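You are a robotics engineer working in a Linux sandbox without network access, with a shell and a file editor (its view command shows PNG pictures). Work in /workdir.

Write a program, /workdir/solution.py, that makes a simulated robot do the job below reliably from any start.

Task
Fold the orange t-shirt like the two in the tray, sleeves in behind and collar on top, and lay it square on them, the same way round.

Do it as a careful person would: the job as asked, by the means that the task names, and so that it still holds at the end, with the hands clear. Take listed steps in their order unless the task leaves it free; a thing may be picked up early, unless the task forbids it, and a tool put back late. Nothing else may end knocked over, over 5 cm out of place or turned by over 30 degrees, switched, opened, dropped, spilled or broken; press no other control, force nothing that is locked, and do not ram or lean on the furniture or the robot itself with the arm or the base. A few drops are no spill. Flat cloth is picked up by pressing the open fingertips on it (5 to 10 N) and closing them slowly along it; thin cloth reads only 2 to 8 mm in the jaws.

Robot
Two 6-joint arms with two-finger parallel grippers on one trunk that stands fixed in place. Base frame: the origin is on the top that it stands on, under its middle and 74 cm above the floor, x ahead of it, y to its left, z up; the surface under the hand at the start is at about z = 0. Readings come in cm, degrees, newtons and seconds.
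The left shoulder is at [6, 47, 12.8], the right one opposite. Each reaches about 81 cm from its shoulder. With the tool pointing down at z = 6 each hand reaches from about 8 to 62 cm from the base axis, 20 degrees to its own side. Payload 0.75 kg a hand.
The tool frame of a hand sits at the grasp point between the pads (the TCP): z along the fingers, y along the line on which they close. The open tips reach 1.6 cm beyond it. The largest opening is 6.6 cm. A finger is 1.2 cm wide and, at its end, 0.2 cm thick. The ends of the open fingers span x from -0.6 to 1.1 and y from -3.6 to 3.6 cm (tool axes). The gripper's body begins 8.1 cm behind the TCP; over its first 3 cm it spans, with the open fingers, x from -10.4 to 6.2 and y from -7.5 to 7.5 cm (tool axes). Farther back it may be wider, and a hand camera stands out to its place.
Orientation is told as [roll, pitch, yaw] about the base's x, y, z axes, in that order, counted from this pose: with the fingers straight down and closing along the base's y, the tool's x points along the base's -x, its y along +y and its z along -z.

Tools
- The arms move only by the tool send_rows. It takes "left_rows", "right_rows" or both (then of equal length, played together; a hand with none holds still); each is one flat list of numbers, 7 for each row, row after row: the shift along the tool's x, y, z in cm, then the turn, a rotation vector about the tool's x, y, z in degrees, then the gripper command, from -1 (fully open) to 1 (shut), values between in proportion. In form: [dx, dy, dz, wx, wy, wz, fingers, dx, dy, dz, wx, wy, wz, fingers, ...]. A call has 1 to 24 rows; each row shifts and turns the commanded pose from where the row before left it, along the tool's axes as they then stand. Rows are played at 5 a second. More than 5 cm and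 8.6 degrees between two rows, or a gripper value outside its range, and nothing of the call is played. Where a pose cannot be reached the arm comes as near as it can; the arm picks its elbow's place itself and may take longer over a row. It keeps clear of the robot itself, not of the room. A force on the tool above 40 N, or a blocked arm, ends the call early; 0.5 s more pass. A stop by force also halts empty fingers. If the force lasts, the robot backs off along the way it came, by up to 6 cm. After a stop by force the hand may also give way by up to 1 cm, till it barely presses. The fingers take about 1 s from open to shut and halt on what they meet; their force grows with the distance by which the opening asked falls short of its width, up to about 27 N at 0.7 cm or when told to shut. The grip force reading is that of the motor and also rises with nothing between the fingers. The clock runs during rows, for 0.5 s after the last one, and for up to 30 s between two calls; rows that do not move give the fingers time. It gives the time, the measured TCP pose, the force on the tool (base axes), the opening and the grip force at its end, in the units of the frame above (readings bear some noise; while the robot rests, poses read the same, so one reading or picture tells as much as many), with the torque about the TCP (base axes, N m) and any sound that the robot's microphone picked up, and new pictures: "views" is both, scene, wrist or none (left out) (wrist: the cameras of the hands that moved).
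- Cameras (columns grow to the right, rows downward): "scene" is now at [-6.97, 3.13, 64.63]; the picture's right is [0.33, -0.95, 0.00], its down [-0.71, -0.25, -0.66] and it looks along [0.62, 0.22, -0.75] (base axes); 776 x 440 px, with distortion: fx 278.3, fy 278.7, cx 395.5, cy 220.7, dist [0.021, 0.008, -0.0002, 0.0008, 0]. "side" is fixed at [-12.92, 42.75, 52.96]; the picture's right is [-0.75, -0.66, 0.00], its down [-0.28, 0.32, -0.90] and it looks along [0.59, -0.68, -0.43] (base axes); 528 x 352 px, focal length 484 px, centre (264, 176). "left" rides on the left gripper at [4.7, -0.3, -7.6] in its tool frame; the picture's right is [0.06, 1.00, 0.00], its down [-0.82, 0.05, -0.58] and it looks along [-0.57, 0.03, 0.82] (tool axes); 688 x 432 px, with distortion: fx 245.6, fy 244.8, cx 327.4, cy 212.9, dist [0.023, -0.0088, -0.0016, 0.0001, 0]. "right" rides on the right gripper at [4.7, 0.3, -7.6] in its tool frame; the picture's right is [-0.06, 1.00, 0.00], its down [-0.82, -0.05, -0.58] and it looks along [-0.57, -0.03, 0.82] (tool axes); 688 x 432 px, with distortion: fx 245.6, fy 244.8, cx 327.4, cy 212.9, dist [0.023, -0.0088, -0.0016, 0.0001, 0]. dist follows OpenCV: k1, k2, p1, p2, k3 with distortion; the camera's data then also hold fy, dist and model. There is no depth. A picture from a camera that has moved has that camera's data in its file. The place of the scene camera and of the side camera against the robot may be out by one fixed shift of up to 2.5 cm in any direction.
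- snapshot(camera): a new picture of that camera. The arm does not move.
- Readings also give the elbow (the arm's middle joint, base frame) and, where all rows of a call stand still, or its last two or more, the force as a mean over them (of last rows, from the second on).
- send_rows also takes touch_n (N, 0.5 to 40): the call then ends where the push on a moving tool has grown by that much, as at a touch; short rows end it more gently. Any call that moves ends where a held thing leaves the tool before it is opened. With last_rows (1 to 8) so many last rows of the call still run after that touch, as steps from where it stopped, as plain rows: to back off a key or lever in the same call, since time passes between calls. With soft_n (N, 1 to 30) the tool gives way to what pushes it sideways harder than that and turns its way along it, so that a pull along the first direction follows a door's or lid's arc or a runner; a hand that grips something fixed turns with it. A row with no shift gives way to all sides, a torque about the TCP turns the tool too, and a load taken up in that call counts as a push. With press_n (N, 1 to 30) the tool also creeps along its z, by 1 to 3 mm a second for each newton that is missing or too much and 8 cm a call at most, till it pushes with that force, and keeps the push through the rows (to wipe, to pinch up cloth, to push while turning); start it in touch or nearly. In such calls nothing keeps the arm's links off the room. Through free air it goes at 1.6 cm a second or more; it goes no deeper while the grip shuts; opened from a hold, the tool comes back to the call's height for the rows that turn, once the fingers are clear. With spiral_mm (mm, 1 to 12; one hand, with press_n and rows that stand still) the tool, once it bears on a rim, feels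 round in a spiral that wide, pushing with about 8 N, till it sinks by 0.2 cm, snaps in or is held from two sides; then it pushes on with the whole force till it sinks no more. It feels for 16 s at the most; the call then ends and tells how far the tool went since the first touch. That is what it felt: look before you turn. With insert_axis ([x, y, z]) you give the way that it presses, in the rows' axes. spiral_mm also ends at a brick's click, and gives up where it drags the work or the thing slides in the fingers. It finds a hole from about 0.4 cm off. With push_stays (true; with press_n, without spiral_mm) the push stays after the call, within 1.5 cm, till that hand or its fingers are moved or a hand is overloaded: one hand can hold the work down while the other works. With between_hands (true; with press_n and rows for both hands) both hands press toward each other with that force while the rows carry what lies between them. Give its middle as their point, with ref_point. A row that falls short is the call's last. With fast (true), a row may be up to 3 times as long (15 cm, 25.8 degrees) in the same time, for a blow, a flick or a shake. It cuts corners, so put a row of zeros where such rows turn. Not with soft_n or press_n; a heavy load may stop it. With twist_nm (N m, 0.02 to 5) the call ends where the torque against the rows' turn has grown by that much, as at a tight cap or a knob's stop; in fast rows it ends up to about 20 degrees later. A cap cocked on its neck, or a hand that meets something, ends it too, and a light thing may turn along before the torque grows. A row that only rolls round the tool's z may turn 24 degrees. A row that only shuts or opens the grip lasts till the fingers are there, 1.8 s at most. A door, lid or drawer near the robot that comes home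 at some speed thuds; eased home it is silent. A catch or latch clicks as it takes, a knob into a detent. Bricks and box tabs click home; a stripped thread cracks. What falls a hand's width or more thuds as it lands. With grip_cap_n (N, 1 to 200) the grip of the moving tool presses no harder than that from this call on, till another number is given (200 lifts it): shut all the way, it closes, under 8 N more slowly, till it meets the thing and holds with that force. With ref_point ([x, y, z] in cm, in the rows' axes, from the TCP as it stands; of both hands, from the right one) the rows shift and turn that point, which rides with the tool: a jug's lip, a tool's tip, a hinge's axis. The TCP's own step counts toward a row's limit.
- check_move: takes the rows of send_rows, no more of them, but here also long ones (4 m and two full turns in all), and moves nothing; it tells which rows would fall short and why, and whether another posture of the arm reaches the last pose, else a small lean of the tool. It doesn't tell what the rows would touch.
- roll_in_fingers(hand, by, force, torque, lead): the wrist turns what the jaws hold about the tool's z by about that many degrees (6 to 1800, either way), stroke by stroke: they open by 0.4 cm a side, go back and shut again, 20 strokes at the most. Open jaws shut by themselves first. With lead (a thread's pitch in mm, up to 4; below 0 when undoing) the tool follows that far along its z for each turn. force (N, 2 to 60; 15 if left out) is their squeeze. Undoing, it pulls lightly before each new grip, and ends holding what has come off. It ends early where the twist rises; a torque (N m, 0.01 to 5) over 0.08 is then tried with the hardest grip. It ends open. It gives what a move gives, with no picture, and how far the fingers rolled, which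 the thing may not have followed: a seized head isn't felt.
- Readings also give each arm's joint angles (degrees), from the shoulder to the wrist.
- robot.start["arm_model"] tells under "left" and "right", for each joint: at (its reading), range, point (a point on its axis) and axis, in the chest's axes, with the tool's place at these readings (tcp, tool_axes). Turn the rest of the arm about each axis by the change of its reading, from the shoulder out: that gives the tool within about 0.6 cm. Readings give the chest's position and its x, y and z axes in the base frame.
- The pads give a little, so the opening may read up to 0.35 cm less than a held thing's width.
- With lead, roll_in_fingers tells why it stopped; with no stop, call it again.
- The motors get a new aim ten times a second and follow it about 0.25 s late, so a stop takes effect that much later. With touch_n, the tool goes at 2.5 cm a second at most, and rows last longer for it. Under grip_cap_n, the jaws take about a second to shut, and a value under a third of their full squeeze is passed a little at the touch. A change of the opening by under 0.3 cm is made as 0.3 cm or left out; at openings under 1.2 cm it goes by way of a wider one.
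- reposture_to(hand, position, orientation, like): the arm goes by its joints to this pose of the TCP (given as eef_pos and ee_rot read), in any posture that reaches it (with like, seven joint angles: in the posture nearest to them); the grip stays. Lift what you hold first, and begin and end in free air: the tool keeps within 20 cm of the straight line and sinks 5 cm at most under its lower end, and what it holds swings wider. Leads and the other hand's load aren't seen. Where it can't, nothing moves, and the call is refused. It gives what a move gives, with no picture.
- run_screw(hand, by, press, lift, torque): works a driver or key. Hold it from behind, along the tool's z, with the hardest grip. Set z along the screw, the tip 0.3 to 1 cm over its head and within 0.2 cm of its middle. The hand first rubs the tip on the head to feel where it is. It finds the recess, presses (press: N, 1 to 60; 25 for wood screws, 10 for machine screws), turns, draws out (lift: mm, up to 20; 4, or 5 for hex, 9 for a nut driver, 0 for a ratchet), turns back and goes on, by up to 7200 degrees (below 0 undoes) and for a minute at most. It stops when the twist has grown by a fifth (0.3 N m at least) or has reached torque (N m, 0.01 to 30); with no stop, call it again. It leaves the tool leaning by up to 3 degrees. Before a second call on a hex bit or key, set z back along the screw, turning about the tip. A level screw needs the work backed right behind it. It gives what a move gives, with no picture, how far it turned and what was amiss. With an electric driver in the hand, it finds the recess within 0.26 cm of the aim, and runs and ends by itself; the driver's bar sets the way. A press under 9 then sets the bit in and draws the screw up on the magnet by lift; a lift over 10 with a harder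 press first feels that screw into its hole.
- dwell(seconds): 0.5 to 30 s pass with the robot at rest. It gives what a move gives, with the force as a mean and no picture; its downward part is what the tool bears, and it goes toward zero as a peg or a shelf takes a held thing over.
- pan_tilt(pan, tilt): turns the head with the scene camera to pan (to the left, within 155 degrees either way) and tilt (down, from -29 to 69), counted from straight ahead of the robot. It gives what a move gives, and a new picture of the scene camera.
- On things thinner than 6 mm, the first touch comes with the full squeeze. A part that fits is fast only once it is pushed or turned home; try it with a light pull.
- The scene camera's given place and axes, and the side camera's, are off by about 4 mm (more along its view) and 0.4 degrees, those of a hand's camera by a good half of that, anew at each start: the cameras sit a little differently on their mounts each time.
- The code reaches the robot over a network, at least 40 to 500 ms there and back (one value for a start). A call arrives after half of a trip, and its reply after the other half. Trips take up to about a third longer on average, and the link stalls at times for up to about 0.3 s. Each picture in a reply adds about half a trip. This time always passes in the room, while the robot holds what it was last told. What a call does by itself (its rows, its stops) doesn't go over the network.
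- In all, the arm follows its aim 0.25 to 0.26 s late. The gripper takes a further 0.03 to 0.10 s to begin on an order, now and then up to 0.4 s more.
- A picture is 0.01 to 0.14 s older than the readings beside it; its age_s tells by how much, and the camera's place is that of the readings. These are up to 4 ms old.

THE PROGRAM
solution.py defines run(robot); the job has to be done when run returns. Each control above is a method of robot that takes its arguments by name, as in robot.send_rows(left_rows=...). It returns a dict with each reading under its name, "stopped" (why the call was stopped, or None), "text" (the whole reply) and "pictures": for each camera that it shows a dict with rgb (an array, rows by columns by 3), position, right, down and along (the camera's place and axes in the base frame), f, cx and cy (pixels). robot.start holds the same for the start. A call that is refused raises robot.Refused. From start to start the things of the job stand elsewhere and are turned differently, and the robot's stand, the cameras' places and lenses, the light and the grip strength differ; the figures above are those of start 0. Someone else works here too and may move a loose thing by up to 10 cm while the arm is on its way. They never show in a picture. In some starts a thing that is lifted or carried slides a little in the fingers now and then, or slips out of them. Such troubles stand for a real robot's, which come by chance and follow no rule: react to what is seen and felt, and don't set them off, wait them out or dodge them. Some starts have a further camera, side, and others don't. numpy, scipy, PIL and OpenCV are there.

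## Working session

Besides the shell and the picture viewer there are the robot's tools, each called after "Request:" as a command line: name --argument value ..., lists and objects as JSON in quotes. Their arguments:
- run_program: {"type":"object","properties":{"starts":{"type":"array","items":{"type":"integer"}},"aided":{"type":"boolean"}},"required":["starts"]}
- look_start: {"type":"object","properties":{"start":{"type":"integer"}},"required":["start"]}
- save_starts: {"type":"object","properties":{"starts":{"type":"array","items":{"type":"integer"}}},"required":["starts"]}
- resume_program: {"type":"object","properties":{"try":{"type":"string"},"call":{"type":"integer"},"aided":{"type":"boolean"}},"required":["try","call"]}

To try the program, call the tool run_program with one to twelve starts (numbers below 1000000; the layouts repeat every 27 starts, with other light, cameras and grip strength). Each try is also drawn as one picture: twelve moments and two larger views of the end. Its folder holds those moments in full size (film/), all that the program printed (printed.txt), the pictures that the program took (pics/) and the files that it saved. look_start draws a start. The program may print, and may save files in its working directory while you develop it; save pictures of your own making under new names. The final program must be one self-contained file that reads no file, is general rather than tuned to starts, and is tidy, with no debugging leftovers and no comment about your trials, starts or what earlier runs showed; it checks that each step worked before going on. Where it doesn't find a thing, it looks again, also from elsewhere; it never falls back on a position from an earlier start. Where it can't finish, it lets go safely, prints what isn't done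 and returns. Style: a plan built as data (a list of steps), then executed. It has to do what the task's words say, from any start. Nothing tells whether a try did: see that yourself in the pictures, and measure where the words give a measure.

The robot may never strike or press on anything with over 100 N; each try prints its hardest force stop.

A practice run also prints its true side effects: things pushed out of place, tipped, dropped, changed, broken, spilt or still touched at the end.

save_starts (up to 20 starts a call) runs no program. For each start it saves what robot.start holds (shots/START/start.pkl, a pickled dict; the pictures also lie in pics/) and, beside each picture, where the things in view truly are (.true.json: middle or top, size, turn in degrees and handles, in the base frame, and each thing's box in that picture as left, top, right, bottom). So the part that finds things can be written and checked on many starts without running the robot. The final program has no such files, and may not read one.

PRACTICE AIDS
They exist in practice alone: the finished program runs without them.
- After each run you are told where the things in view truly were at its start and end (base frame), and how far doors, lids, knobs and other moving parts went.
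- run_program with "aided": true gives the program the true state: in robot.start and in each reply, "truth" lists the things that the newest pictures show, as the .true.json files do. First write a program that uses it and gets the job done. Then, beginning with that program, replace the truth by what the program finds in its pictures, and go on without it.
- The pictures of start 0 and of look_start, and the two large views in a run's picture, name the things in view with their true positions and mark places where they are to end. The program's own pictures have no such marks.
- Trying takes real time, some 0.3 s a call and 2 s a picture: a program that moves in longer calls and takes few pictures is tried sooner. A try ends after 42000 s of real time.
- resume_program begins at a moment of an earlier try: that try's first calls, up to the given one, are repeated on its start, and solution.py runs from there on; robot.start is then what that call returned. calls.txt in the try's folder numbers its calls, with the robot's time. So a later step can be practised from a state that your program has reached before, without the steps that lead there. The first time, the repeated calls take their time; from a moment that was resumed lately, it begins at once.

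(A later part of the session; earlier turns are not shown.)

```bash
cd /workdir && cat src/a_base.py src/c_arms.py
```

```text
"""Fold the orange t-shirt and lay it on the folded shirts in the tray.

Lengths are in cm and angles in degrees, in the robot's base frame. A shirt's own
frame has its origin between the collar's peaks, v down toward the hem and u across.
"""
from collections import namedtuple
from itertools import combinations

import cv2
import numpy as np
from scipy import ndimage
from scipy.optimize import least_squares, minimize
from scipy.spatial.transform import Rotation


class Setback(Exception):
    """A step did not work out; the state has to be looked at anew."""


# ---------------------------------------------------------------- plane geometry

def way(angle):
    """The unit vector(s) with this heading."""
    return np.stack([np.cos(np.radians(angle)), np.sin(np.radians(angle))], -1)


def heading(vector):
    vector = np.asarray(vector)
    return np.degrees(np.arctan2(vector[..., 1], vector[..., 0]))


def wrap(angle, about=0):
    return (angle - about + 180) % 360 - 180 + about


def norm(vector):
    return np.sqrt(dot(vector, vector))


def dot(a, b):
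    return np.einsum("...i,...i", a, b)


def unit(vector):
    return vector / np.maximum(norm(vector), 1e-9)[..., None]


def at(frame, ahead, aside=0.0):
    """The point so far ahead and to the left in the frame(s) (x, y, heading)."""
    frame = np.asarray(frame, float)
    return (frame[..., :2] + np.asarray(ahead)[..., None] * way(frame[..., 2])
            + np.asarray(aside)[..., None] * way(frame[..., 2] + 90))


def placed(frame, points):
    """All of these local points, for each of the frames."""
    points = np.asarray(points, float)
    return at(np.asarray(frame, float)[..., None, :], points[:, 0], points[:, 1])


def local(frame, points):
    offset = np.asarray(points) - frame[..., :2]
    return np.stack([dot(offset, way(frame[..., 2])), dot(offset, way(frame[..., 2] + 90))], -1)


def grid(*axes):
    """Every combination of the values on these axes, one to a row."""
    return np.stack(np.meshgrid(*axes, indexing="ij"), -1).reshape(-1, len(axes)).astype(float)


def border(polygon, spacing, closed=True):
    """Points along a counter-clockwise polygon, and the outward normals there."""
    polygon = np.asarray(polygon, float)
    points, normals = [], []
    for a, b in zip(polygon if closed else polygon[:-1], np.roll(polygon, -1, 0)):
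        count = int(np.ceil(norm(b - a) / spacing))
        points += list(np.linspace(a, b, count, endpoint=False))
        normals += [way(heading(b - a) - 90)] * count
    return np.array(points), np.array(normals)


def covering(polygon, spacing):
    """Points all over a polygon that is nearly convex."""
    middle = np.mean(polygon, 0)
    return np.vstack([border(middle + share * (polygon - middle), spacing)[0] for share in (1, 0.65, 0.25)])


def box(back, front, half_width):
    return [(back, -half_width), (front, -half_width), (front, half_width), (back, half_width)]


def off_box(frames, points, half_size):
    """How far the points lie outside of a rectangle about the frame's origin."""
    beyond = np.abs(local(frames, points)) - half_size
    return norm(np.maximum(beyond, 0)) + np.minimum(beyond.max(-1), 0)


# ---------------------------------------------------------------- arms
# A hand's key is (x, y, z, yaw, lean, tilt, give in yaw, in lean, in tilt): where its
# fingertips are, how it should stand, and how readily each angle yields to the arm's limits.
# The jaws close across the yaw; lean points the fingers along the yaw, tilt to its left.

HANDS = ("left", "right")
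BOTH = np.array([True, True])
SHOULDERS = np.array([[6, 47, 12.8], [6, -47, 12.8]])
UPPER_ARM, FOREARM, WRIST_TO_TIP, TCP_TO_TIP, WIDEST = 30.6, 30.0, 21.6, 1.6, 6.6
HAND_BALLS = np.array([[0, 0, -2.5, 2.0], [0, 0, -6.5, 2.8], [0, 5.3, -10, 2.8], [0, -5.3, -10, 2.8],
                       [-8.7, 0, -13, 3.6], [2.5, 0, -11, 4.0], [0, 0, -16, 4.2], [0, 0, -21.6, 4.5]])
FREE, LOOSE, STEADY, CLOSE, LEVEL = (90, 35, 35), (25, 35, 35), (15, 25, 20), (8, 20, 12), (8, 20, 1.5)
PARKED = np.array([[26, 39, 33, -40, 0, 0, *FREE], [26, -39, 33, 40, 0, 0, *FREE]], float)


def key(xy, z, yaw, lean=0, tilt=0, give=STEADY):
    xy = np.asarray(xy, float)
    return np.stack(np.broadcast_arrays(xy[..., 0], xy[..., 1], z, yaw, lean, tilt, *give), -1)


def alone(hand, hand_key):
    """Keys of both hands, the other one parked."""
    keys = np.stack([hand_key, hand_key], -2)
    keys[..., 1 - hand, :] = PARKED[1 - hand]
    return keys


def at_work(keys):
    """Which hands are not parked."""
    return norm((keys - PARKED)[..., :3]) > 4


def stiffness(keys):
    """By how many newtons each hand presses harder for a centimetre more."""
    return 800 / norm(keys[:, :2] - SHOULDERS[:, :2])


def abreast(frame, ahead, z, span, lean=10, tilt=0, give=STEADY):
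    """Keys of both hands on either side of the frame's axis; tilt points the fingers ahead."""
    yaw = np.asarray(frame)[..., 2]
    return np.stack([key(at(frame, ahead, side * np.asarray(span) / 2), z, yaw - side * 90, lean, side * tilt, give)
                     for side in (1, -1)], -2)


def tool_axes(angles):
    cy, cl, ct = np.moveaxis(np.cos(np.radians(angles)), -1, 0)
    sy, sl, st = np.moveaxis(np.sin(np.radians(angles)), -1, 0)
    columns = ((-cl, sl * st, -sl * ct), (0 * cl, ct, st), (sl, cl * st, -cl * ct))
    return [np.stack([cy * a - sy * b, sy * a + cy * b, c], -1) for a, b, c in columns]


def strain(tips, angles):
    """By how much each hand oversteps each of its limits (about cm; below zero where it does not)."""
    x, y, z = tool_axes(angles)
    wrist = tips - WRIST_TO_TIP * z - SHOULDERS
    stretch, radius, bearing = norm(wrist), norm(wrist[..., :2]), heading(wrist)
    cosine = (UPPER_ARM ** 2 + stretch ** 2 - FOREARM ** 2) / (2 * UPPER_ARM * stretch)
    rise = np.arctan2(wrist[..., 2], radius) + np.arccos(np.clip(cosine, -1, 0.97))
    elbow = UPPER_ARM * np.concatenate([np.cos(rise)[..., None] * way(bearing), np.sin(rise)[..., None]], -1)
    forearm = unit(wrist - elbow)
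    bend = np.degrees(np.arccos(np.clip(dot(forearm, z), -1, 1)))
    roll = wrap(np.degrees(np.arctan2(-dot(forearm, y), -dot(forearm, x))), angles[..., 0] - bearing)
    hinge = dot(np.cross(forearm, z)[..., :2], way(bearing + 90))

    balls = tips[..., None, :] + HAND_BALLS[:, :3] @ np.stack([x, y, z], -2)
    arm = (wrist + SHOULDERS)[..., None, :] - np.array([[7.0], [14.0]]) * forearm[..., None, :]
    balls, radii = np.concatenate([balls, arm], -2), np.r_[HAND_BALLS[:, 3], 4.5, 4.5]
    post = np.interp(balls[..., 2], (12, 22, 54, 62), (7.8, 5.8, 5.8, 9))
    column = np.interp(balls[..., 2], (12, 16, 24, 32), (9.2, 8, 7.5, 3))
    left, right = balls[..., 0, :, :], balls[..., 1, :, :]
    apart = dot(left, left)[..., :, None] + dot(right, right)[..., None, :] - 2 * left @ np.swapaxes(right, -1, -2)
    meeting = (radii[:, None] + radii - np.sqrt(np.abs(apart))).max((-1, -2))
    return np.stack([stretch - 58, 16.5 - radius, (13 - np.degrees(rise)) / 3,
                     (bend - 119) / 3, (16 - bend) / 3, -20 * (hinge + 0.2), (np.abs(roll) - 162) / 3,
                     (radii + post - norm(balls[..., :2] + (1, 0))).max(-1),
                     (radii + column - norm(balls[..., :2] - SHOULDERS[:, None, :2]))[..., :-2].max(-1),
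                     (radii + np.minimum(tips[..., 2:], 6) - balls[..., 2])[..., 2:].max(-1),
                     np.stack([meeting, meeting], -1)], -1)


def postures(keys, rounds=9, guess=None):
    """The feasible angles nearest to those of the keys, their cost, and the strain that is left."""
    tips, wanted, give = keys[..., :3], keys[..., 3:6], keys[..., 6:]

    def residuals(angles):
        both = np.concatenate([(angles - wanted) / give, 4 * np.maximum(strain(tips, angles), 0)], -1)
        return both.reshape(*both.shape[:-2], -1)

    angles = np.array(wanted if guess is None else guess)
    now = residuals(angles)
    trust = np.full(now.shape[:-1], 25.0)
    for _ in range(rounds):
        slopes = np.stack([(residuals(angles + nudge) - now) * 20 for nudge in np.eye(6).reshape(6, 2, 3) / 20], -2)
        step = -np.linalg.solve(slopes @ np.swapaxes(slopes, -1, -2), slopes @ now[..., None])[..., 0]
        length = np.minimum(norm(step), trust)
        trial = angles + (unit(step) * length[..., None]).reshape(angles.shape)
        then = residuals(trial)
        better = dot(then, then) < dot(now, now)
        angles[better], now[better] = trial[better], then[better]
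        trust = np.where(better, np.minimum(1.5 * trust, 25), 0.35 * length)
    return angles, dot(now, now), strain(tips, angles).max((-1, -2))


def effort(*path, between=1):
    """How awkward each of several paths is for the arms; infinite where it cannot be followed."""
    path = np.broadcast_arrays(*path)
    shares = np.arange(between + 1) / (between + 1)
    keys = [a + (b - a) * share for a, b in zip(path, path[1:]) for share in shares] + [path[-1]]
    keys = np.stack(keys)
    angles, cost, left_over = postures(keys)
    midway = strain((keys[1:] + keys[:-1])[..., :3] / 2, (angles[1:] + angles[:-1]) / 2).max((0, -1, -2), initial=0)
    return np.where((left_over.max(0) < 0.7) & (midway < 2), cost.sum(0) / (between + 1), np.inf)


def cheapest(options, bias, cost, batch=120):
    """The least bias + cost and the option that has it, trying those of low bias first."""
    order = np.argsort(bias)
    least, best = np.inf, options[order[0]]
    for start in range(0, min(len(order), 8 * batch), batch):
        some = order[start:start + batch]
        if bias[some[0]] > least or (np.isfinite(least) and start >= 2 * batch):
            break
        total = bias[some] + cost(options[some])
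        if total.min() < least:
            least, best = total.min(), options[some[total.argmin()]]
    return least, best


class Arms:
    """Moves both hands along keys and keeps track of what they were last told."""

    def __init__(self, robot):
        self.robot = robot
        self.reading = robot.start
        self.opening = self.read("gripper_width")
        self.keys = PARKED.copy()
        self.angles, self.trim = self.keys[:, 3:6].copy(), np.zeros((2, 3))
        self.adopt_reading(BOTH)

    def read(self, name):
        return np.array([self.reading[f"{hand}_{name}"] for hand in HANDS], float)

    def rotations(self):
        return Rotation.from_euler("xyz", self.read("ee_rot"), degrees=True).as_matrix() * (-1, 1, -1)

    def tips(self):
        return self.read("eef_pos") + TCP_TO_TIP * self.rotations()[..., 2]

    def holding(self):
        return (self.opening == 0) & (self.read("gripper_width") > 0.11)

    def adopt_reading(self, hands):
        """Takes these hands to have been told to go where they are."""
        yaw, tilt, lean = Rotation.from_matrix(self.rotations() * (-1, 1, -1)).as_euler("ZXY", degrees=True).T
        self.angles[hands] = np.stack([wrap(yaw, self.angles[:, 0]), -lean, tilt], -1)[hands]
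        self.keys[hands] = np.hstack([self.tips(), self.angles, [STEADY, STEADY]])[hands]
        self.trim[hands] = 0

    def park(self, view):
        self.move(PARKED, view=view)
        self.adopt_reading(norm(self.tips() - PARKED[:, :3]) > 1.3)

    def back_off(self):
        """Shifts the hands away from the camera's post without turning them, if an arm has come up against it."""
        lines = np.linspace(SHOULDERS, self.keys[:, :3], 30).reshape(-1, 3)[:, :2]
        nearest = lines[norm(lines).argmin()]
        if norm(nearest) < 18 and "robot's body" in self.reading["text"]:
            step = np.outer(at_work(self.keys), np.r_[unit(nearest), 0.2, np.zeros(6)])
            self.move(*(self.keys + 1.4 * count * step for count in range(1, 6)))

    def lag(self):
        """What has to be added to the keys for the soft arms to arrive at them."""
        return np.clip(self.trim + self.keys[:, :3] - self.tips(), -2.5, 2.5)

    def press(self, keys, force):
        """Lowers the open fingertips to these keys, and on until they bear with this force."""
        hands = at_work(keys)
        trim = self.lag().clip(-1.2, 1.2)
        trim[:, 2] += (stiffness(keys) / 32) ** 2 - (force - 2) / stiffness(keys)
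        for _ in range(7):
            self.move(keys, trim=trim * hands[:, None], pace=1.8)
            excess = self.read("wrist_force")[:, 2] - force
            amiss = hands & ((excess < 0) | (excess > 15))
            if not amiss.any():
                return
            trim = self.trim_for(force, amiss)

    def trim_for(self, force, hands):
        """The trim with which these hands will bear with a little more than this force."""
        missing = (force + 3 - self.read("wrist_force")[:, 2]).clip(-7, 12)
        return self.trim - np.outer(hands * missing / stiffness(self.keys), (0, 0, 1))

    def shut(self, hands, force):
        """Shuts these hands; bit by bit if they close toward a near shoulder, where a fingertip can wedge the arm."""
        reach = self.keys[:, :2] - SHOULDERS[:, :2]
        slow = hands & ((42 - norm(reach)) * np.abs(dot(unit(reach), way(self.angles[:, 0] + 90))) > 4)
        while (slow & (self.opening > 0.7)).any():
            self.move(opening=np.maximum(self.opening - 0.5 * slow, 0.3), trim=self.trim_for(force, slow))
        self.move(opening=np.where(hands, 0, self.opening), trim=self.trim)

    def move(self, *path, opening=None, trim=0.0, pace=4.6, pause=0, view=False):
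        """Follows the keys, at so many cm a row, with the jaws set to the opening."""
        if opening is not None:
            self.opening = np.broadcast_to(opening, 2).astype(float)
        trim = np.broadcast_to(trim, (2, 3))
        poses = [np.hstack([self.keys[:, :3] + self.trim, self.angles])]
        for goal in path or [self.keys]:
            poses += self.leg(poses[-1], goal, trim, pace)
            self.keys, self.trim, self.angles = goal.copy(), trim.copy(), poses[-1][:, 3:]
        places, rotations = self.tool_poses(np.array(poses + poses[-1:] * pause))
        shifts = np.einsum("nhij,nhi->nhj", rotations[:-1], np.diff(places, axis=0))
        grips = np.broadcast_to(1 - 2 * self.opening / WIDEST, shifts.shape[:2]).clip(-1, 1)
        try:
            self.play(np.dstack([shifts, self.turns(rotations), grips]), view)
        except (Setback, self.robot.Refused):
            self.adopt_reading(BOTH)
            raise

    def play(self, rows, view):
        """Sends the rows of both hands; one that falls short ends its call, which will do only close to the goal."""
        parts = np.array_split(rows, -(-len(rows) // 24))
        for part in parts:
            orders = {f"{hand}_rows": part[:, i].ravel().tolist() for i, hand in enumerate(HANDS)}
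            if view and part is parts[-1]:
                orders["views"] = "scene"
            self.reading = self.robot.send_rows(**orders)
            if self.reading["stopped"]:
                raise Setback(self.reading["stopped"])
            if "hand out of reach" in self.reading["text"]:
                if part is not parts[-1] or norm(self.tips() - self.keys[:, :3]).max() > 3.5:
                    raise Setback("a hand fell short of its place")
                self.adopt_reading(BOTH)

    def leg(self, pose, goal, trim, pace):
        """Poses from this one to the goal, each within one row's limits of the one before."""
        change = goal - self.keys
        if not change[:, 3:].any() and norm(change[:, :3]).max() < 1.5:
            fine = np.array([pose, np.hstack([goal[:, :3] + trim, pose[:, 3:]])])
        else:
            ends, costs, _ = postures(np.array([goal, goal]), 16, guess=[pose[:, 3:], goal[:, 3:6]])
            end = ends[np.argmin(costs + (0, 3))]
            count = int(max(norm(change[:, :3]).max() / 3, np.abs(end - pose[:, 3:]).max() / 8)) + 2
            keys = np.linspace(self.keys, goal, count)
            keys[..., 3:6] = np.linspace(pose[:, 3:], end, count)
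            angles = postures(keys, rounds=14)[0]
            angles[0] = pose[:, 3:]
            angles[1:-1] = (angles[:-2] + 2 * angles[1:-1] + angles[2:]) / 4
            fine = np.dstack([keys[..., :3] + np.linspace(self.trim, trim, count), angles])
        fine = ndimage.zoom(fine, (6 - 5 / len(fine), 1, 1), order=1, mode="nearest")
        places, rotations = self.tool_poses(fine)
        rows = np.maximum(norm(np.diff(places, axis=0)) / pace, norm(self.turns(rotations)) / 8.2).max(-1)
        done = np.r_[0, np.cumsum(rows + 1e-6)]
        marks = np.linspace(0, done[-1], int(np.ceil(done[-1])) + 1)[1:]
        values = [np.interp(marks, done, value) for value in fine.reshape(len(fine), -1).T]
        return list(np.transpose(values).reshape(-1, 2, 6))

    @staticmethod
    def tool_poses(poses):
        rotations = np.stack(tool_axes(poses[..., 3:]), -1)
        return poses[..., :3] - TCP_TO_TIP * rotations[..., 2], rotations

    @staticmethod
    def turns(rotations):
        steps = np.swapaxes(rotations[:-1], -1, -2) @ rotations[1:]
        return Rotation.from_matrix(steps.reshape(-1, 3, 3)).as_rotvec(degrees=True).reshape(-1, 2, 3)
```

```bash
cd /workdir && cat src/g_job.py
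```

```text
# ---------------------------------------------------------------- the job

VIEWS = ((0, 60), (25, 52), (-25, 52), (0, 69))


class Job:
    """What is known of the scene, and what the robot can do in it."""

    def __init__(self, robot):
        self.robot, self.arms = robot, Arms(robot)
        self.view = self.picture = self.error = self.palette = self.table = self.clear = None
        self.home = self.tray = self.pile_in_tray = self.cloth = None
        self.held, self.missed = [], []
        self.openings = self.spreads = self.all_spreads = self.draws = self.packets = self.failures = 0
        self.surveyed = self.tray_taken = self.alarmed = self.approved = False
        self.chance = np.random.default_rng(0)

    def whim(self, count=None):
        """Random penalties, so that after a failure the same choice isn't made again."""
        return self.chance.uniform(0, 12 * min(self.failures, 3), count)

    def stuck(self):
        """Whether so many tries in a row have failed that the shirt had better be laid out anew."""
        return self.failures > 3

    # ------------------------------------------------ looking

    def look(self):
        """Parks the arms and finds everything anew, turning the head while something is missing."""
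        self.cloth = None
        views = VIEWS if self.tray is None or self.tray[0] > 10 else VIEWS[::-1]
        self.arms.park(view=self.view == views[0])
        reply = self.arms.reading
        for view in views:
            if view != self.view:
                reply, self.view = self.robot.pan_tilt(pan=view[0], tilt=view[1]), view
            self.picture = reply["pictures"]["scene"]
            if self.locate():
                return
        self.cloth = None

    def locate(self):
        error = None if self.surveyed else find_camera_error(self.picture)
        if error is not None:
            self.error = error
        tray_shows = self.error is not None and self.locate_tray(self.picture)
        if self.tray is None:
            return False
        if not self.surveyed:
            self.palette = Palette(from_above(self.picture, self.error, 0))
            self.table = find_table(self.picture, self.error, self.tray)
            self.clear = np.minimum(depth_in(self.table), off_robot(MAP))
            self.surveyed = True
        self.cloth = find_cloth(self.picture, self.error, self.palette, self.table)
        if self.on_pile():
            self.cloth = find_packet(self.picture, self.error, self.palette, self.tray)
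        return self.on_pile() or (self.found() and tray_shows)

    def locate_tray(self, picture):
        pile = find_pile(picture, self.error, self.tray)
        guess, slack = (self.tray, 10.4) if pile is None else (pile, 3.2)
        tray = None if guess is None else find_tray(picture, self.error, guess, slack)
        if tray is None:
            return False
        self.tray = tray
        if pile is not None:
            self.pile_in_tray = np.r_[local(tray, pile[:2]), pile[2] - tray[2]]
        if not self.tray_taken:
            self.home = tray
        return True

    def pile(self):
        return np.r_[at(self.tray, *self.pile_in_tray[:2]), self.tray[2] + self.pile_in_tray[2]]

    def room(self, *trays):
        """How far each cell is from the table's edge, the robot and the tray, also in these other places."""
        return np.minimum.reduce([self.clear] + [off_tray(tray, MAP) for tray in (self.tray, *trays)])

    def tray_room(self):
        """How far each cell is from the table's edge, the robot and the shirt on the table."""
        if self.found() and not self.on_pile():
            return np.minimum(self.clear, -depth_in(self.cloth.mask))
        return self.clear

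    def check_unmoved(self):
        """Compares the newest picture with the one that the movement was planned on."""
        before, now = (from_above(p, self.error, 2) for p in (self.picture, self.arms.reading["pictures"]["scene"]))
        alarmed, self.alarmed = self.alarmed, False
        for what, find, region in (("shirt", self.palette.orange_mask, depth_in(self.cloth.mask) > -6),
                                   ("tray", green_mask, off_tray(self.tray, MAP) < 4)):
            beyond = -depth_in(hull(find(before) & region))
            fresh = find(now) & ~find(before) & self.table & (beyond > 1) & (beyond < 11)
            if area(morph(fresh, cv2.MORPH_OPEN, 0.5)) > 20 and not alarmed:
                self.alarmed = True
                raise Setback(f"the {what} seems to have been moved")

    # ------------------------------------------------ what holds

    def found(self):
        return self.cloth is not None

    def on_pile(self):
        return self.found() and sample(self.cloth.mask, self.tray[:2]) > 0.5

    def has_room(self):
        return self.found() and off_tray(self.tray, WORK_SPOT) > 11

    def grips_near(self, corners):
        """Where to pinch the cloth near these corners, clear of the tray, the robot and the table's edge."""
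        cells = self.cloth.cells
        penalty = 10 * np.maximum(2.5 - sample(self.room(), cells), 0) + 10 * near(cells, self.missed, 2.5)
        return np.array([cells[(norm(cells - self.cloth.inside(corner)) + penalty).argmin()] for corner in corners])

    def hem(self):
        """Where to pinch the ends of the hem, unless they are out of reach or have been tried in vain."""
        ends = self.cloth.hem(self.held)
        if ends is None or self.spreads >= 2:
            return None
        points = self.grips_near(ends)
        return points if norm(points - ends).max() < 5 and np.isfinite(reach_pair(points)[0]) else None

    def hem_shows(self):
        return self.has_room() and not self.on_pile() and self.hem() is not None

    def flat_frame(self):
        return self.cloth.flat(np.clip(0.25 * self.all_spreads + 0.7, 1, 3))

    def lies_flat(self):
        return self.has_room() and not self.stuck() and self.flat_frame() is not None

    def collar_hand(self):
        return 1 if wrap(self.cloth.frame[2]) < 0 else -1

    def side_grips(self):
        """The frame and span of the hands over the halved shirt, and the sides toward which they can fold it."""
        shirt, length = self.cloth.halved()
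        span = length - FOLD_GRIP_INSET - SHOULDER_GRIP_V
        pair = crosswise(shirt, SHOULDER_GRIP_V + span / 2, self.collar_hand())
        return pair, span, [side for side in (1, -1) if np.isfinite(effort(side_pinch(pair, side, span)))]

    def lies_halved(self):
        return (self.found() and not self.on_pile() and not self.stuck()
                and self.cloth.halved() is not None and any(self.side_grips()[2]))

    def tray_in_reach(self):
        return (self.lies_halved()
                and laying_effort(self.pile(), self.collar_hand(), self.side_grips()[2]) < 22 + 12 * self.draws)

    def lies_on_pile(self):
        """The shape is judged from near, the less strictly the more tries it has taken; later only the place."""
        if not self.on_pile():
            return False
        if self.approved:
            return norm(self.cloth.middle - self.pile()[:2]) < 4
        return self.cloth.untidiness(self.pile()) < min(0.72 + 0.06 * self.packets, 1)

    def tray_at_home(self):
        return self.tray is None or (norm(self.tray[:2] - self.home[:2]) < 2.7
                                     and abs(wrap(self.tray[2] - self.home[2])) < 10)

    def finished(self):
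        return self.lies_on_pile() and self.tray_at_home()

    # ------------------------------------------------ gripping

    def hover(self, keys, height, opening):
        self.arms.move(raised(keys, 13), raised(keys, height), opening=opening, view=True)
        if self.found():
            self.check_unmoved()

    def pinch(self, keys, opening, force):
        hands = at_work(keys)
        self.hover(keys, 3, opening)
        self.missed += list(keys[hands, :2])
        self.arms.press(keys, force)
        self.arms.shut(hands, force)
        self.check_holding(hands)
        self.missed = []

    def check_holding(self, hands=BOTH, what="shirt"):
        if not self.arms.holding()[hands].all():
            raise Setback(f"a hand has no hold on the {what}")

    def release(self, opening, away):
        """Opens the jaws and draws the fingers out of the cloth, this way and then up."""
        self.arms.move(opening=opening, trim=self.arms.trim)
        keys = self.arms.keys.copy()
        keys[at_work(keys), :3] += np.r_[away, 1.0]
        self.arms.move(keys, raised(keys, 8), trim=self.arms.trim)

    def let_go(self):
        """Frees both hands; a shirt that hangs from them is first laid on the table by one."""
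        self.cloth = None
        self.arms.back_off()
        aloft = self.arms.holding() & (self.arms.tips()[:, 2] > 10)
        if aloft.any():
            hand = int(aloft[1])
            self.arms.move(opening=np.where(np.arange(2) == hand, 0, 4))
            self.arms.move(alone(hand, self.arms.keys[hand]))
            self.trail(hand)
        elif self.arms.tips()[:, 2].min() < 15:
            self.release(np.maximum(self.arms.opening, 2.6), (0, 0))

    def hang_by_one(self, point, z):
        """Hangs the shirt from one point, so that a corner falls lowest, and lays it out at length."""
        choices = []
        for hand in (0, 1):
            grip = alone(hand, key(point, z, outward(hand, point), give=(60, 20, 3)))
            choices.append((effort(raised(grip, 12), grip) + place_trail(self.room(), hand)[0], (hand, grip)))
        hand, grip = best_of(choices, "pick the shirt up")
        self.pinch(grip, 4, 9)
        self.trail(hand)

    def trail(self, hand):
        place = best_of([place_trail(self.room(), hand)], "lay the shirt down")
        hang, *lay = trailing(hand, place)
        self.arms.move(raised(self.arms.keys, max(32 - self.arms.keys[hand, 2], 0)), hang, pause=1)
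        self.check_holding(hand)
        self.arms.move(*lay)
        self.release(4, 2 * way(place[2]))
        self.held, self.spreads = [], 0

    def hang_by_two(self, points, span, turn_over):
        """Hangs the shirt from two points and draws it flat, turned over or not, or (None) as is easiest."""
        pair, apart = best_of([reach_pair(points)], "reach both corners"), norm(points[0] - points[1])
        side = np.sign(local(pair, self.cloth.middle)[0])
        sides = {None: [1, -1], False: [side], True: [-side]}[turn_over]
        place = best_of([place_spread(self.room(), sides, span)], "spread the shirt")
        hang, *draw = spreading(place, *place[3:], span)
        self.pinch(abreast(pair, 0, 0, apart, 10, 0, LEVEL), 4, 9)
        self.arms.move(abreast(pair, 5 * side * (turn_over is not None), 15, apart), hang, pause=1)
        self.check_holding()
        self.arms.move(*draw, pace=3.7)
        self.release(3, -3 * place[3] * way(place[2]))
        self.held = draw[-1][:, :2]

    # ------------------------------------------------ the steps

    def search(self):
        self.surveyed = False

    def make_room(self):
        """Slides the tray off the part of the table where the shirt is best spread."""
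        shirt = placed(best_of([place_spread(self.clear, [1], HEM_SPAN)], "spread the shirt"), FLAT_SPOTS)
        places = np.r_[0, 0, self.home[2]] + grid(range(-3, 46, 3), range(-45, 46, 3), range(-60, 61, 10))
        midway = (places + np.r_[self.tray[:2], wrap(self.tray[2], self.home[2])]) / 2
        room, spots = self.tray_room(), covering(TRAY_OUTLINE, 3)
        penalty = (5 * crowding(room, places, spots) + crowding(room, midway, spots, margin=0) / 4
                   + np.maximum(4 - off_tray(places[:, None], shirt).min(-1), 0) ** 2 / 3
                   + 5 * np.maximum(15 - off_tray(places, WORK_SPOT), 0) ** 2 + (norm(places - self.home) / 9) ** 2)
        self.slide_tray(places[penalty.argmin()])

    def open_out(self):
        """Hangs the shirt by two of its corners, now and then by one, so that others fall free."""
        self.openings, self.spreads, self.approved = self.openings + 1, 0, False
        if self.on_pile():
            cells, collar = self.cloth.cells, at(self.pile(), *self.chance.uniform((-8, -5), (-5, 5)))
            self.hang_by_one(self.cloth.inside(cells[norm(cells - collar).argmin()]), PILE_TOP + 1)
            return
        choices = []
        for penalty, corners in sorted(self.cloth.corner_pairs(self.held), key=lambda pair: pair[0])[:6]:
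            points = self.grips_near(corners)
            whim = self.chance.uniform(0, min(self.openings - 1, 5)) + self.whim() / 3
            choices.append((penalty + norm(points - corners).sum() + reach_pair(points)[0] / 3 + whim, points))
        cost, points = min(choices, key=lambda choice: choice[0], default=(np.inf, None))
        if not np.isfinite(cost):
            self.hang_by_one(self.grips_near([self.cloth.cells[norm(self.cloth.cells - WORK_SPOT).argmin()]])[0], 0)
        elif self.openings % 7 == 0 and self.cloth.area < 1100:
            self.hang_by_one(points[near(points, self.held).argmin()], 0)
        else:
            apart = norm(points[0] - points[1])
            self.hang_by_two(points, np.clip(HEM_SPAN, apart, apart + 9), None)

    def spread(self):
        """Draws the shirt flat by its hem, and turns it over if its print doesn't show."""
        points = self.hem()
        self.spreads, self.all_spreads = self.spreads + 1, self.all_spreads + 1
        self.hang_by_two(points, HEM_SPAN, self.cloth.frame is None)

    def fold_half(self):
        shirt = self.flat_frame()
        widths = [min(self.cloth.extent(shirt, [(FOLD_V, 0)], side)[0], 16.2) - 2.5 for side in (90, -90)]
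        pair = best_of([reach_pair(at(shirt, FOLD_V, widths * np.array([1, -1])))], "reach both sides")
        span = sum(widths)
        side = np.sign(local(pair, shirt[:2])[0])
        choices = []
        for collar in (1, -1):
            tray_cost, berth = place_tray(self.clear, self.tray, collar)
            cost, place = place_halved(self.room(berth), berth, side, collar, span)
            choices.append((tray_cost + cost, place))
        place = best_of(choices, "fold the shirt in half")
        hang, *lay = halving(place, side, span + 0.4)
        self.pinch(abreast(pair, 0, 0, span, 5, 0, LEVEL), 4, 9)
        self.held = lay[-1][:, :2]
        self.openings = self.spreads = self.all_spreads = self.draws = 0
        self.arms.move(abreast(pair, 0, 22, span + 0.4), raised(hang, 5), hang)
        self.check_holding()
        self.arms.move(*lay, pace=3)
        self.release(2.2, -3 * side * way(place[2]))

    def draw_tray(self):
        berth = place_tray(self.tray_room(), self.tray, self.collar_hand(), self.side_grips()[2])
        self.slide_tray(best_of([berth], "lay the shirt on the pile"))
        self.draws += 1

    def fold_sides(self):
        (pair, span, sides), collar = self.side_grips(), self.collar_hand()
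        over_pile = crosswise(self.pile(), HANDS_V, collar)
        choices = []
        for side in sides:
            sleeve = self.cloth.extent(pair, [(0, 0)], 90 + 90 * side)[0]
            cost = effort(side_pinch(pair, side, span)) + effort(*zigzag(over_pile, side, collar, span)).clip(0, 200)
            choices.append((cost + np.clip(22 - sleeve, 0, 6) + screening(self.pile(), side) + self.whim(), side))
        side = best_of(choices, "fold the sides in")
        self.pinch(side_pinch(pair, side, span), (6.4, 4.5)[::collar], 16)
        self.arms.move(abreast(pair, -side * 3, 10, span, 22, 0, CLOSE), abreast(pair, 0, 33, span, 22, 0, CLOSE))
        self.lay_square(side, collar, span + 0.3)
        self.release(2.4, -4 * side * way(over_pile[2]))
        self.packets += 1
        for ahead, apart, z in ((-6.6, 17, 0.2), (6.6, 17, 0.1), (6.8, 8, 0.7)):
            *press, rise = patting(crosswise(self.pile(), 0.3, collar), side * ahead, apart, z)
            self.arms.move(*press, opening=3.5, pace=3)
            self.arms.move(rise)

    def lay_square(self, side, collar, span):
        """Lays the hanging shirt on the pile, and lifts it and lays it anew while its edges miss the pile's."""
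        aim = np.array([0.65, 2 - 1.5 * collar, -0.3 * collar])
        for tolerance in (0.55, 0.65, 0.8, 1.0, 1.3, np.inf):
            pile = self.pile()
            aimed = crosswise(pile, HANDS_V + aim[2], collar)
            touch, turn, middle, end = zigzag(aimed, side, collar, span, aim[0], aim[1] * side * collar)
            self.arms.move(raised(touch, 5), raised(touch, 1), pause=3)
            self.check_holding()
            self.arms.move(touch, turn, trim=self.arms.lag() * (0.5, 0.5, 1), pace=2.5)
            self.arms.move(middle, end, trim=self.arms.lag() * (0, 0, 1), pace=2.5)
            self.arms.move(trim=self.arms.lag(), view=True)
            misses = self.misses(self.arms.reading["pictures"]["scene"], int(side != collar))
            if np.abs(misses).max() < tolerance:
                return
            if norm(pile[:2] - self.pile()[:2]) < 1:
                aim = np.clip(aim - misses * (1, 5, 0.9), (-4, -15, -2.5), (5, 15, 2.5))
            self.arms.move(*(abreast(aimed, 2 * side, PILE_TOP + z, span - 1.3, 22, 0, CLOSE) for z in (14, 26)))

    def misses(self, picture, far):
        """By how much the laid side (0 left, 1 right) lies too far out, askew, and toward the pile's fold.

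        The hands may hide one end, which then reads too short, or all of it, which leaves nothing to correct.
        """
        self.locate_tray(picture)
        packet = find_packet(picture, self.error, self.palette, self.tray, loft=1.8)
        if packet is None:
            return np.zeros(3)
        margins = packet.margins(self.pile())
        upper, lower = np.median([margins[far, :6], margins[far, -6:]], -1)
        ends = np.median(margins[2:, 7 * far:7 * far + 8], -1)
        ends[ends.argmin()] = max(ends.min(), -1.2 - ends.max())
        parallax = local(self.pile(), picture["position"][:2])[0] / 65
        return np.array([(upper + lower) / 2 + 0.4, (lower - upper) / 2, ends @ (0.3, -0.55) + parallax + 0.15])

    def return_tray(self):
        self.approved = True
        places = self.home + grid(*[np.arange(-1.5, 1.6, 0.25)] * 2, [0])
        self.slide_tray(places[np.argmin(scraping(places) + 8 * norm(places - self.home) ** 2)])

    def slide_tray(self, goal):
        hauls = [choose_haul(self.tray_room(), hand, self.tray, self.pile(), goal, self.whim) for hand in (0, 1)]
        route, (grip, *haul) = best_of(hauls, "move the tray")
        hands = at_work(grip)
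        self.hover(grip, 4.5, 2.8)
        self.arms.press(grip, 8)
        if self.arms.tips()[hands, 2].max() > 1.3:
            raise Setback("a finger has come down on the tray's rim or the pile")
        self.arms.shut(hands, 8)
        self.check_holding(hands, "tray")
        self.tray_taken = True
        try:
            self.arms.move(*haul, pace=3)
        finally:
            misses = (np.array([grip, *haul]) - self.arms.keys)[:, hands.argmax(), :4] * (1, 1, 0, 0.25)
            self.tray = route[norm(misses).argmin()]
        self.release(2.4, (0, 0))


# ---------------------------------------------------------------- the plan

Step = namedtuple("Step", "name act holds tries")

PLAN = [
    Step("find the shirt and the tray", Job.search, Job.found, 5),
    Step("have the middle of the table free", Job.make_room, Job.has_room, 16),
    Step("open the shirt out until its hem shows", Job.open_out, Job.hem_shows, 50),
    Step("spread the shirt, front up", Job.spread, Job.lies_flat, 50),
    Step("fold its lower half behind", Job.fold_half, Job.lies_halved, 14),
    Step("draw the tray within reach of both hands", Job.draw_tray, Job.tray_in_reach, 18),
    Step("fold the sleeves in behind and lay the shirt on the pile", Job.fold_sides, Job.lies_on_pile, 10),
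    Step("put the tray back", Job.return_tray, Job.finished, 8),
]


def attempt(job, act, name):
    """Does one thing, frees the hands if it goes wrong, looks at the result, and tells whether it ran through."""
    for action in (act, Job.let_go, Job.let_go):
        try:
            action(job)
            job.look()
            return action is act
        except (Setback, job.robot.Refused) as trouble:
            print(f"Setback while trying to {name}: {trouble}")
    return False


def run(robot):
    job = Job(robot)
    tries_left = [step.tries for step in PLAN]
    attempt(job, Job.search, "look at the table")
    while True:
        due = next((index + 1 for index in reversed(range(len(PLAN))) if PLAN[index].holds(job)), 0)
        if due == len(PLAN):
            print("The shirt lies folded on the pile, and the tray is in its place.")
            return
        if not all(tries_left[due:]):
            break
        tries_left[due] -= 1
        if not attempt(job, PLAN[due].act, PLAN[due].name):
            job.failures += 1
        elif PLAN[due].act is not Job.search:
            job.failures = 0
    for _ in range(tries_left[-1]):
        if not job.tray_at_home():
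            attempt(job, Job.return_tray, PLAN[-1].name)
    undone = [step.name for step in PLAN[due:-1]]
    if undone and job.on_pile():
        undone = ["make the shirt on the pile neat"]
    if not job.tray_at_home():
        undone.append(PLAN[-1].name)
    print("Not done: " + "; ".join(undone))
```

```bash
cd /workdir && cat src/b_view.py src/d_scene.py
```

```text
# ---------------------------------------------------------------- pictures

CELL = 0.25
MAP_ORIGIN = np.array([-25.0, -72.0])
MAP = np.stack(np.meshgrid(np.arange(400), np.arange(576), indexing="ij"), -1) * CELL + MAP_ORIGIN


def project(picture, points, error):
    """Where points show in a picture whose camera is off its given place by this error (shift, turn)."""
    rays = np.asarray(points, float) - picture["position"] - error[:3]
    rays = rays @ Rotation.from_rotvec(error[3:], degrees=True).as_matrix()
    depth = np.maximum(rays @ np.asarray(picture["along"]), 1e-3)
    x, y = rays @ np.asarray(picture["right"]) / depth, rays @ np.asarray(picture["down"]) / depth
    k1, k2, p1, p2, k3 = picture.get("dist", np.zeros(5))
    r2 = x * x + y * y
    radial = 1 + r2 * (k1 + r2 * (k2 + r2 * k3))
    column = x * radial + 2 * p1 * x * y + p2 * (r2 + 2 * x * x)
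    row = y * radial + p1 * (r2 + 2 * y * y) + 2 * p2 * x * y
    return np.stack([picture["cx"] + picture["f"] * column,
                     picture["cy"] + picture.get("fy", picture["f"]) * row], -1)


def from_above(picture, error, height):
    """The picture redrawn on the map, true to scale for what lies at this height."""
    pixels = project(picture, np.dstack([MAP, np.full(MAP.shape[:2], height)]), error).astype(np.float32)
    return cv2.remap(np.asarray(picture["rgb"], np.float32), pixels[..., 0], pixels[..., 1], cv2.INTER_LINEAR)


def sample(field, points):
    cells = np.moveaxis((np.asarray(points) - MAP_ORIGIN) / CELL, -1, 0)
    values = ndimage.map_coordinates(np.asarray(field, np.float32), cells.reshape(2, -1), order=1)
    return values.reshape(cells.shape[1:])


def blur(field, sigma):
    return cv2.GaussianBlur(np.asarray(field, np.float32), (0, 0), sigma / CELL)


def morph(mask, operation, radius):
    size = 2 * int(round(radius / CELL)) + 1
    disc = cv2.getStructuringElement(cv2.MORPH_ELLIPSE, (size, size))
    return cv2.morphologyEx(mask.astype(np.uint8), operation, disc) > 0


def depth_in(mask):
    """How far each cell lies inside the mask; below zero outside of it."""
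    inside, outside = (cv2.distanceTransform(m.astype(np.uint8), cv2.DIST_L2, 5) for m in (mask, ~mask))
    return (np.minimum(inside, 999) - np.minimum(outside, 999)) * CELL


def area(mask):
    return mask.sum() * CELL ** 2


def largest(mask, within=True):
    """The connected part of the mask that has most cells within the other mask."""
    labels, count = ndimage.label(mask)
    sizes = np.bincount(labels[mask & within], minlength=count + 1)
    return mask & (labels == sizes.argmax())


def hull(mask):
    filled = np.zeros(mask.shape, np.uint8)
    if mask.any():
        cv2.fillConvexPoly(filled, cv2.convexHull(cv2.findNonZero(mask.astype(np.uint8))), 1)
    return filled > 0


def channels(image):
    return np.moveaxis(blur(image, 0.2), -1, 0)


def warm_mask(image):
    red, green, blue = channels(image)
    return (red > 45) & (red - blue > 0.13 * red) & (green > 0.85 * blue) & (green < 1.04 * red)


def green_mask(image):
    """What is greener than the wooden top is anywhere, in any light, and the glare that it encloses."""
    red, green, blue = channels(image)
    wood = warm_mask(image) & (norm(MAP - (20, -8)) < 25)
    limit = np.percentile(np.r_[green[wood] / red[wood], 0.9], 98)
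    share = np.interp(green * (green > red + 2), (235, 250), (0.54, 0.51))
    tinted = (green > share * (red + blue)) & (green > np.maximum(1.02 * blue, 50))
    rims = morph(tinted & (green > max(limit + 0.015, 1) * red), cv2.MORPH_DILATE, 1.5)
    glare = morph(ndimage.binary_fill_holes(rims), cv2.MORPH_ERODE, 1.5) & (green > np.maximum(1.03 * blue, 200))
    return morph(morph(glare, cv2.MORPH_OPEN, 1) | (tinted & (green > (limit + 0.05) * red)), cv2.MORPH_OPEN, 0.5)


class Palette:
    """Tells orange cloth from the wooden top in the light of this room.

    Strong light pales the cloth to the colour of the wood, but for a given level of
    green it stays the redder of the two, so the wood's red is learnt level by level.
    """

    def __init__(self, image):
        red, green, _ = channels(image)
        warm = warm_mask(image) & (norm(MAP - (15, 0)) < 55)
        vivid = np.median(green[warm] / red[warm]) - 0.2
        cloth = hull(largest(morph(warm & (green < vivid * red), cv2.MORPH_CLOSE, 2)))
        wood = warm & (green < red + 1) & ~morph(cloth, cv2.MORPH_DILATE, 2.5)
        bins = (green[wood] // 4).astype(int)
        levels = np.flatnonzero(np.bincount(bins, minlength=1) > 60)
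        levels = levels[levels > 22]
        self.greens = np.r_[0, levels * 4 + 2, 256]
        reds = np.r_[0, [np.percentile(red[wood][bins == level], 45) for level in levels], 256]
        self.reds = np.minimum.accumulate(reds[::-1])[::-1]
        self.bare = np.zeros(green.shape)

    def orange_mask(self, image, paled=False):
        red, green, blue = channels(image)
        wood_red = np.interp(green, self.greens, self.reds)
        excess, brightest = red - wood_red, min(np.percentile(red, 99.8) + 10, 255)
        redness = excess / np.maximum(np.minimum(0.54 * wood_red, 0.8 * (brightest - wood_red)), 6)
        tinted = warm_mask(image) & ((red > 1.25 * blue) | (excess > 7))
        orange = morph(tinted & (redness > 0.5), cv2.MORPH_OPEN, 0.3)
        sure = morph(orange & ((redness > 0.9) | (excess > 14)), cv2.MORPH_OPEN, 0.75)
        orange = paled | orange & morph(sure, cv2.MORPH_DILATE, 1.5)
        return orange | morph(orange, cv2.MORPH_CLOSE, 5) & (red > 249)

    def shirt_mask(self, image, table):
        """The orange patch on the table; in a glare also what has less green than the bare top has shown there."""
        red, green, _ = channels(image)
        paled = morph((red > 249) & (green < self.bare - 20), cv2.MORPH_OPEN, 0.75)
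        mask = largest(ndimage.binary_fill_holes(self.orange_mask(image, paled)), table)
        self.bare = np.maximum(self.bare, green * ~hull(mask))
        return mask


def refine(score, guess):
    """The frame near the guess with the highest score, and that score."""
    simplex = guess + np.vstack([np.zeros(3), np.diag([0.5, 0.5, 3.0])])
    best = minimize(lambda frame: -score(frame), guess, method="Nelder-Mead",
                    options={"initial_simplex": simplex, "xatol": 0.03, "fatol": 1e-3})
    return best.x, -best.fun


def fit_outline(field, polygon, guesses):
    """The frame in which the polygon best borders a region of high values, and how well it does."""
    points, normals = border(polygon, 0.8)

    def contrast(frames, distance=0.6):
        inner, outer = (sample(field, placed(frames, points + side * distance * normals)) for side in (-1, 1))
        return (inner - outer).mean(-1)

    return refine(contrast, guesses[np.argmax(contrast(guesses) + contrast(guesses, 1.2))])


# ---------------------------------------------------------------- camera, table and tray
# The frames of the pile and of the tray lie in their middles and head from the collar's end to the fold's.

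PILE_LENGTH, PILE_WIDTH, PILE_TOP = 22.9, 18.9, 4.6
PILE_OUTLINE = [(-11.4, 5.4), (-10.3, 2), (-10.3, -2), (-11.4, -5.4), (-9.3, -9.3), (0, -9.3), (11.3, -8.4),
                (11.3, 8.4), (0, 9.3), (-9.3, 9.3)]
FOOT_OUTLINE = [(-2.7, 41.4), (1.7, 37.0), (10.2, 37.0), (16.5, 43.3), (16.5, 52)]
TRAY_HALF = np.array([15, 11.75])
TRAY_OUTLINE = box(-TRAY_HALF[0], *TRAY_HALF)


def find_camera_error(picture):
    """How far the head camera is off its given place, from where it sees the arms' feet."""
    light = from_above(picture, np.zeros(6), 0).max(-1)
    dark = blur(np.clip(2 - 2.8 * light / np.median(light[norm(MAP - (20, 0)) < 35]), 0, 1), 0.2)
    points, normals = border(FOOT_OUTLINE, 0.5, closed=False)
    shifts = grid(*[np.arange(-6, 6, 0.15)] * 2)
    places, pixels = [], []
    for mirror in ((1, 1), (1, -1)):
        inner, outer = (sample(dark, shifts[:, None] + (points + side * normals) * mirror) for side in (-0.4, 0.4))
        contrast = (inner - outer).mean(-1)
        if contrast.max() < 0.35:
            return None
        places.append(np.r_[points.mean(0) * mirror, 0])
        pixels.append(project(picture, places[-1] + np.r_[shifts[contrast.argmax()], 0], np.zeros(6)))
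    return least_squares(lambda error: np.r_[(project(picture, places, error) - pixels).ravel() / 0.4,
                                             error[:3] / 1.5, error[3:] / 0.3], np.zeros(6)).x


def find_pile(picture, error, known=None):
    """The green shirt's frame; its outline and the seams of its collar tell which way round it lies."""
    image = from_above(picture, error, PILE_TOP - 0.5)
    green = ndimage.binary_fill_holes(largest(green_mask(image)))
    if area(green) < 0.75 * PILE_LENGTH * PILE_WIDTH:
        return None
    field, nudges = blur(green, 0.3), (-0.5, 0, 0.5)
    frame = fit_outline(field, PILE_OUTLINE, np.r_[MAP[green].mean(0), 0] + grid(nudges, nudges, range(0, 360, 3)))[0]
    shade = np.log(image[..., 0] + 10)
    seams = np.maximum(blur(shade, 0.9) - blur(shade, 0.3), 0)
    ends = frame + grid([0], [0], (0, 180))
    collars = sample(seams, placed(ends, grid(np.arange(-8.5, -3, 0.5), np.arange(-5, 5.1, 0.5)))).mean(-1)
    frame = ends[np.argmax(collars if known is None else way(ends[:, 2]) @ way(known[2]))]
    frame[2] = wrap(frame[2])
    frame, quality = fit_outline(field, PILE_OUTLINE, frame + grid(nudges, nudges, (-3, 0, 3)))
    return frame if quality > 0.55 else None


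def find_tray(picture, error, guess, slack):
    """The tray's frame, within the slack (cm) of the guess: a grey rectangle on the wood."""
    red, _, blue = channels(from_above(picture, error, 1.2))
    grey = np.clip(1.3 - (red - blue) / (0.18 * red + 1), 0, 1) * np.clip((235 - blue) / 60, 0, 1)
    steps = np.arange(-slack, slack + 0.1, 0.8)
    frame, quality = fit_outline(blur(grey, 0.25), TRAY_OUTLINE, guess + grid(steps, steps, 4 * steps))
    return frame if quality > 0.25 else None


def find_table(picture, error, tray):
    """The table's top: the rectangle about the robot at whose edges the wood's colour ends."""
    red, _, blue = channels(from_above(picture, error, 0))
    wooden = blur((red - blue) / (red + 20), 0.4)
    seen = morph((red > 90) & (off_tray(tray, MAP) > 1), cv2.MORPH_ERODE, 0.5)
    wooden = np.clip(wooden / np.median(wooden[seen & (norm(MAP) < 30)]), 0, 1)
    turns, distances, along = np.arange(90), np.arange(10, 85, 0.5), np.arange(-50, 51, 2)
    frames = grid([0], [0], range(360))[:, None, None]
    points = at(frames, distances[:, None], along)
    values, valid = sample(wooden, points), sample(seen, points) > 0.9
    valid = valid[:, :-4] & valid[:, 4:]
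    steps = ((values[:, :-4] - values[:, 4:]) * valid).sum(-1) / (valid.sum(-1) + 10)
    turn = turns[(steps.max(-1) ** 2).reshape(4, 90).sum(0).argmax()]
    top = np.ones(seen.shape, bool)
    for direction in range(turn, 360, 90):
        if steps[direction].max() > 0.12:
            top &= MAP @ way(direction) < distances[2:][steps[direction].argmax()]
    return top


def off_tray(frames, points):
    return off_box(frames, points, TRAY_HALF)


def off_robot(points):
    """How far points on the table are from the camera's post and the arms' feet."""
    x, aside = points[..., 0], np.abs(np.abs(points[..., 1]) - SHOULDERS[0, 1]) - 10
    feet = np.maximum.reduce([x - 16.5, aside, (np.abs(x - 6) - 4.2 + aside) / np.sqrt(2)])
    heels = np.maximum(x, aside + 4.4)
    return np.minimum.reduce([norm(points) - 5.5, feet, heels])
```

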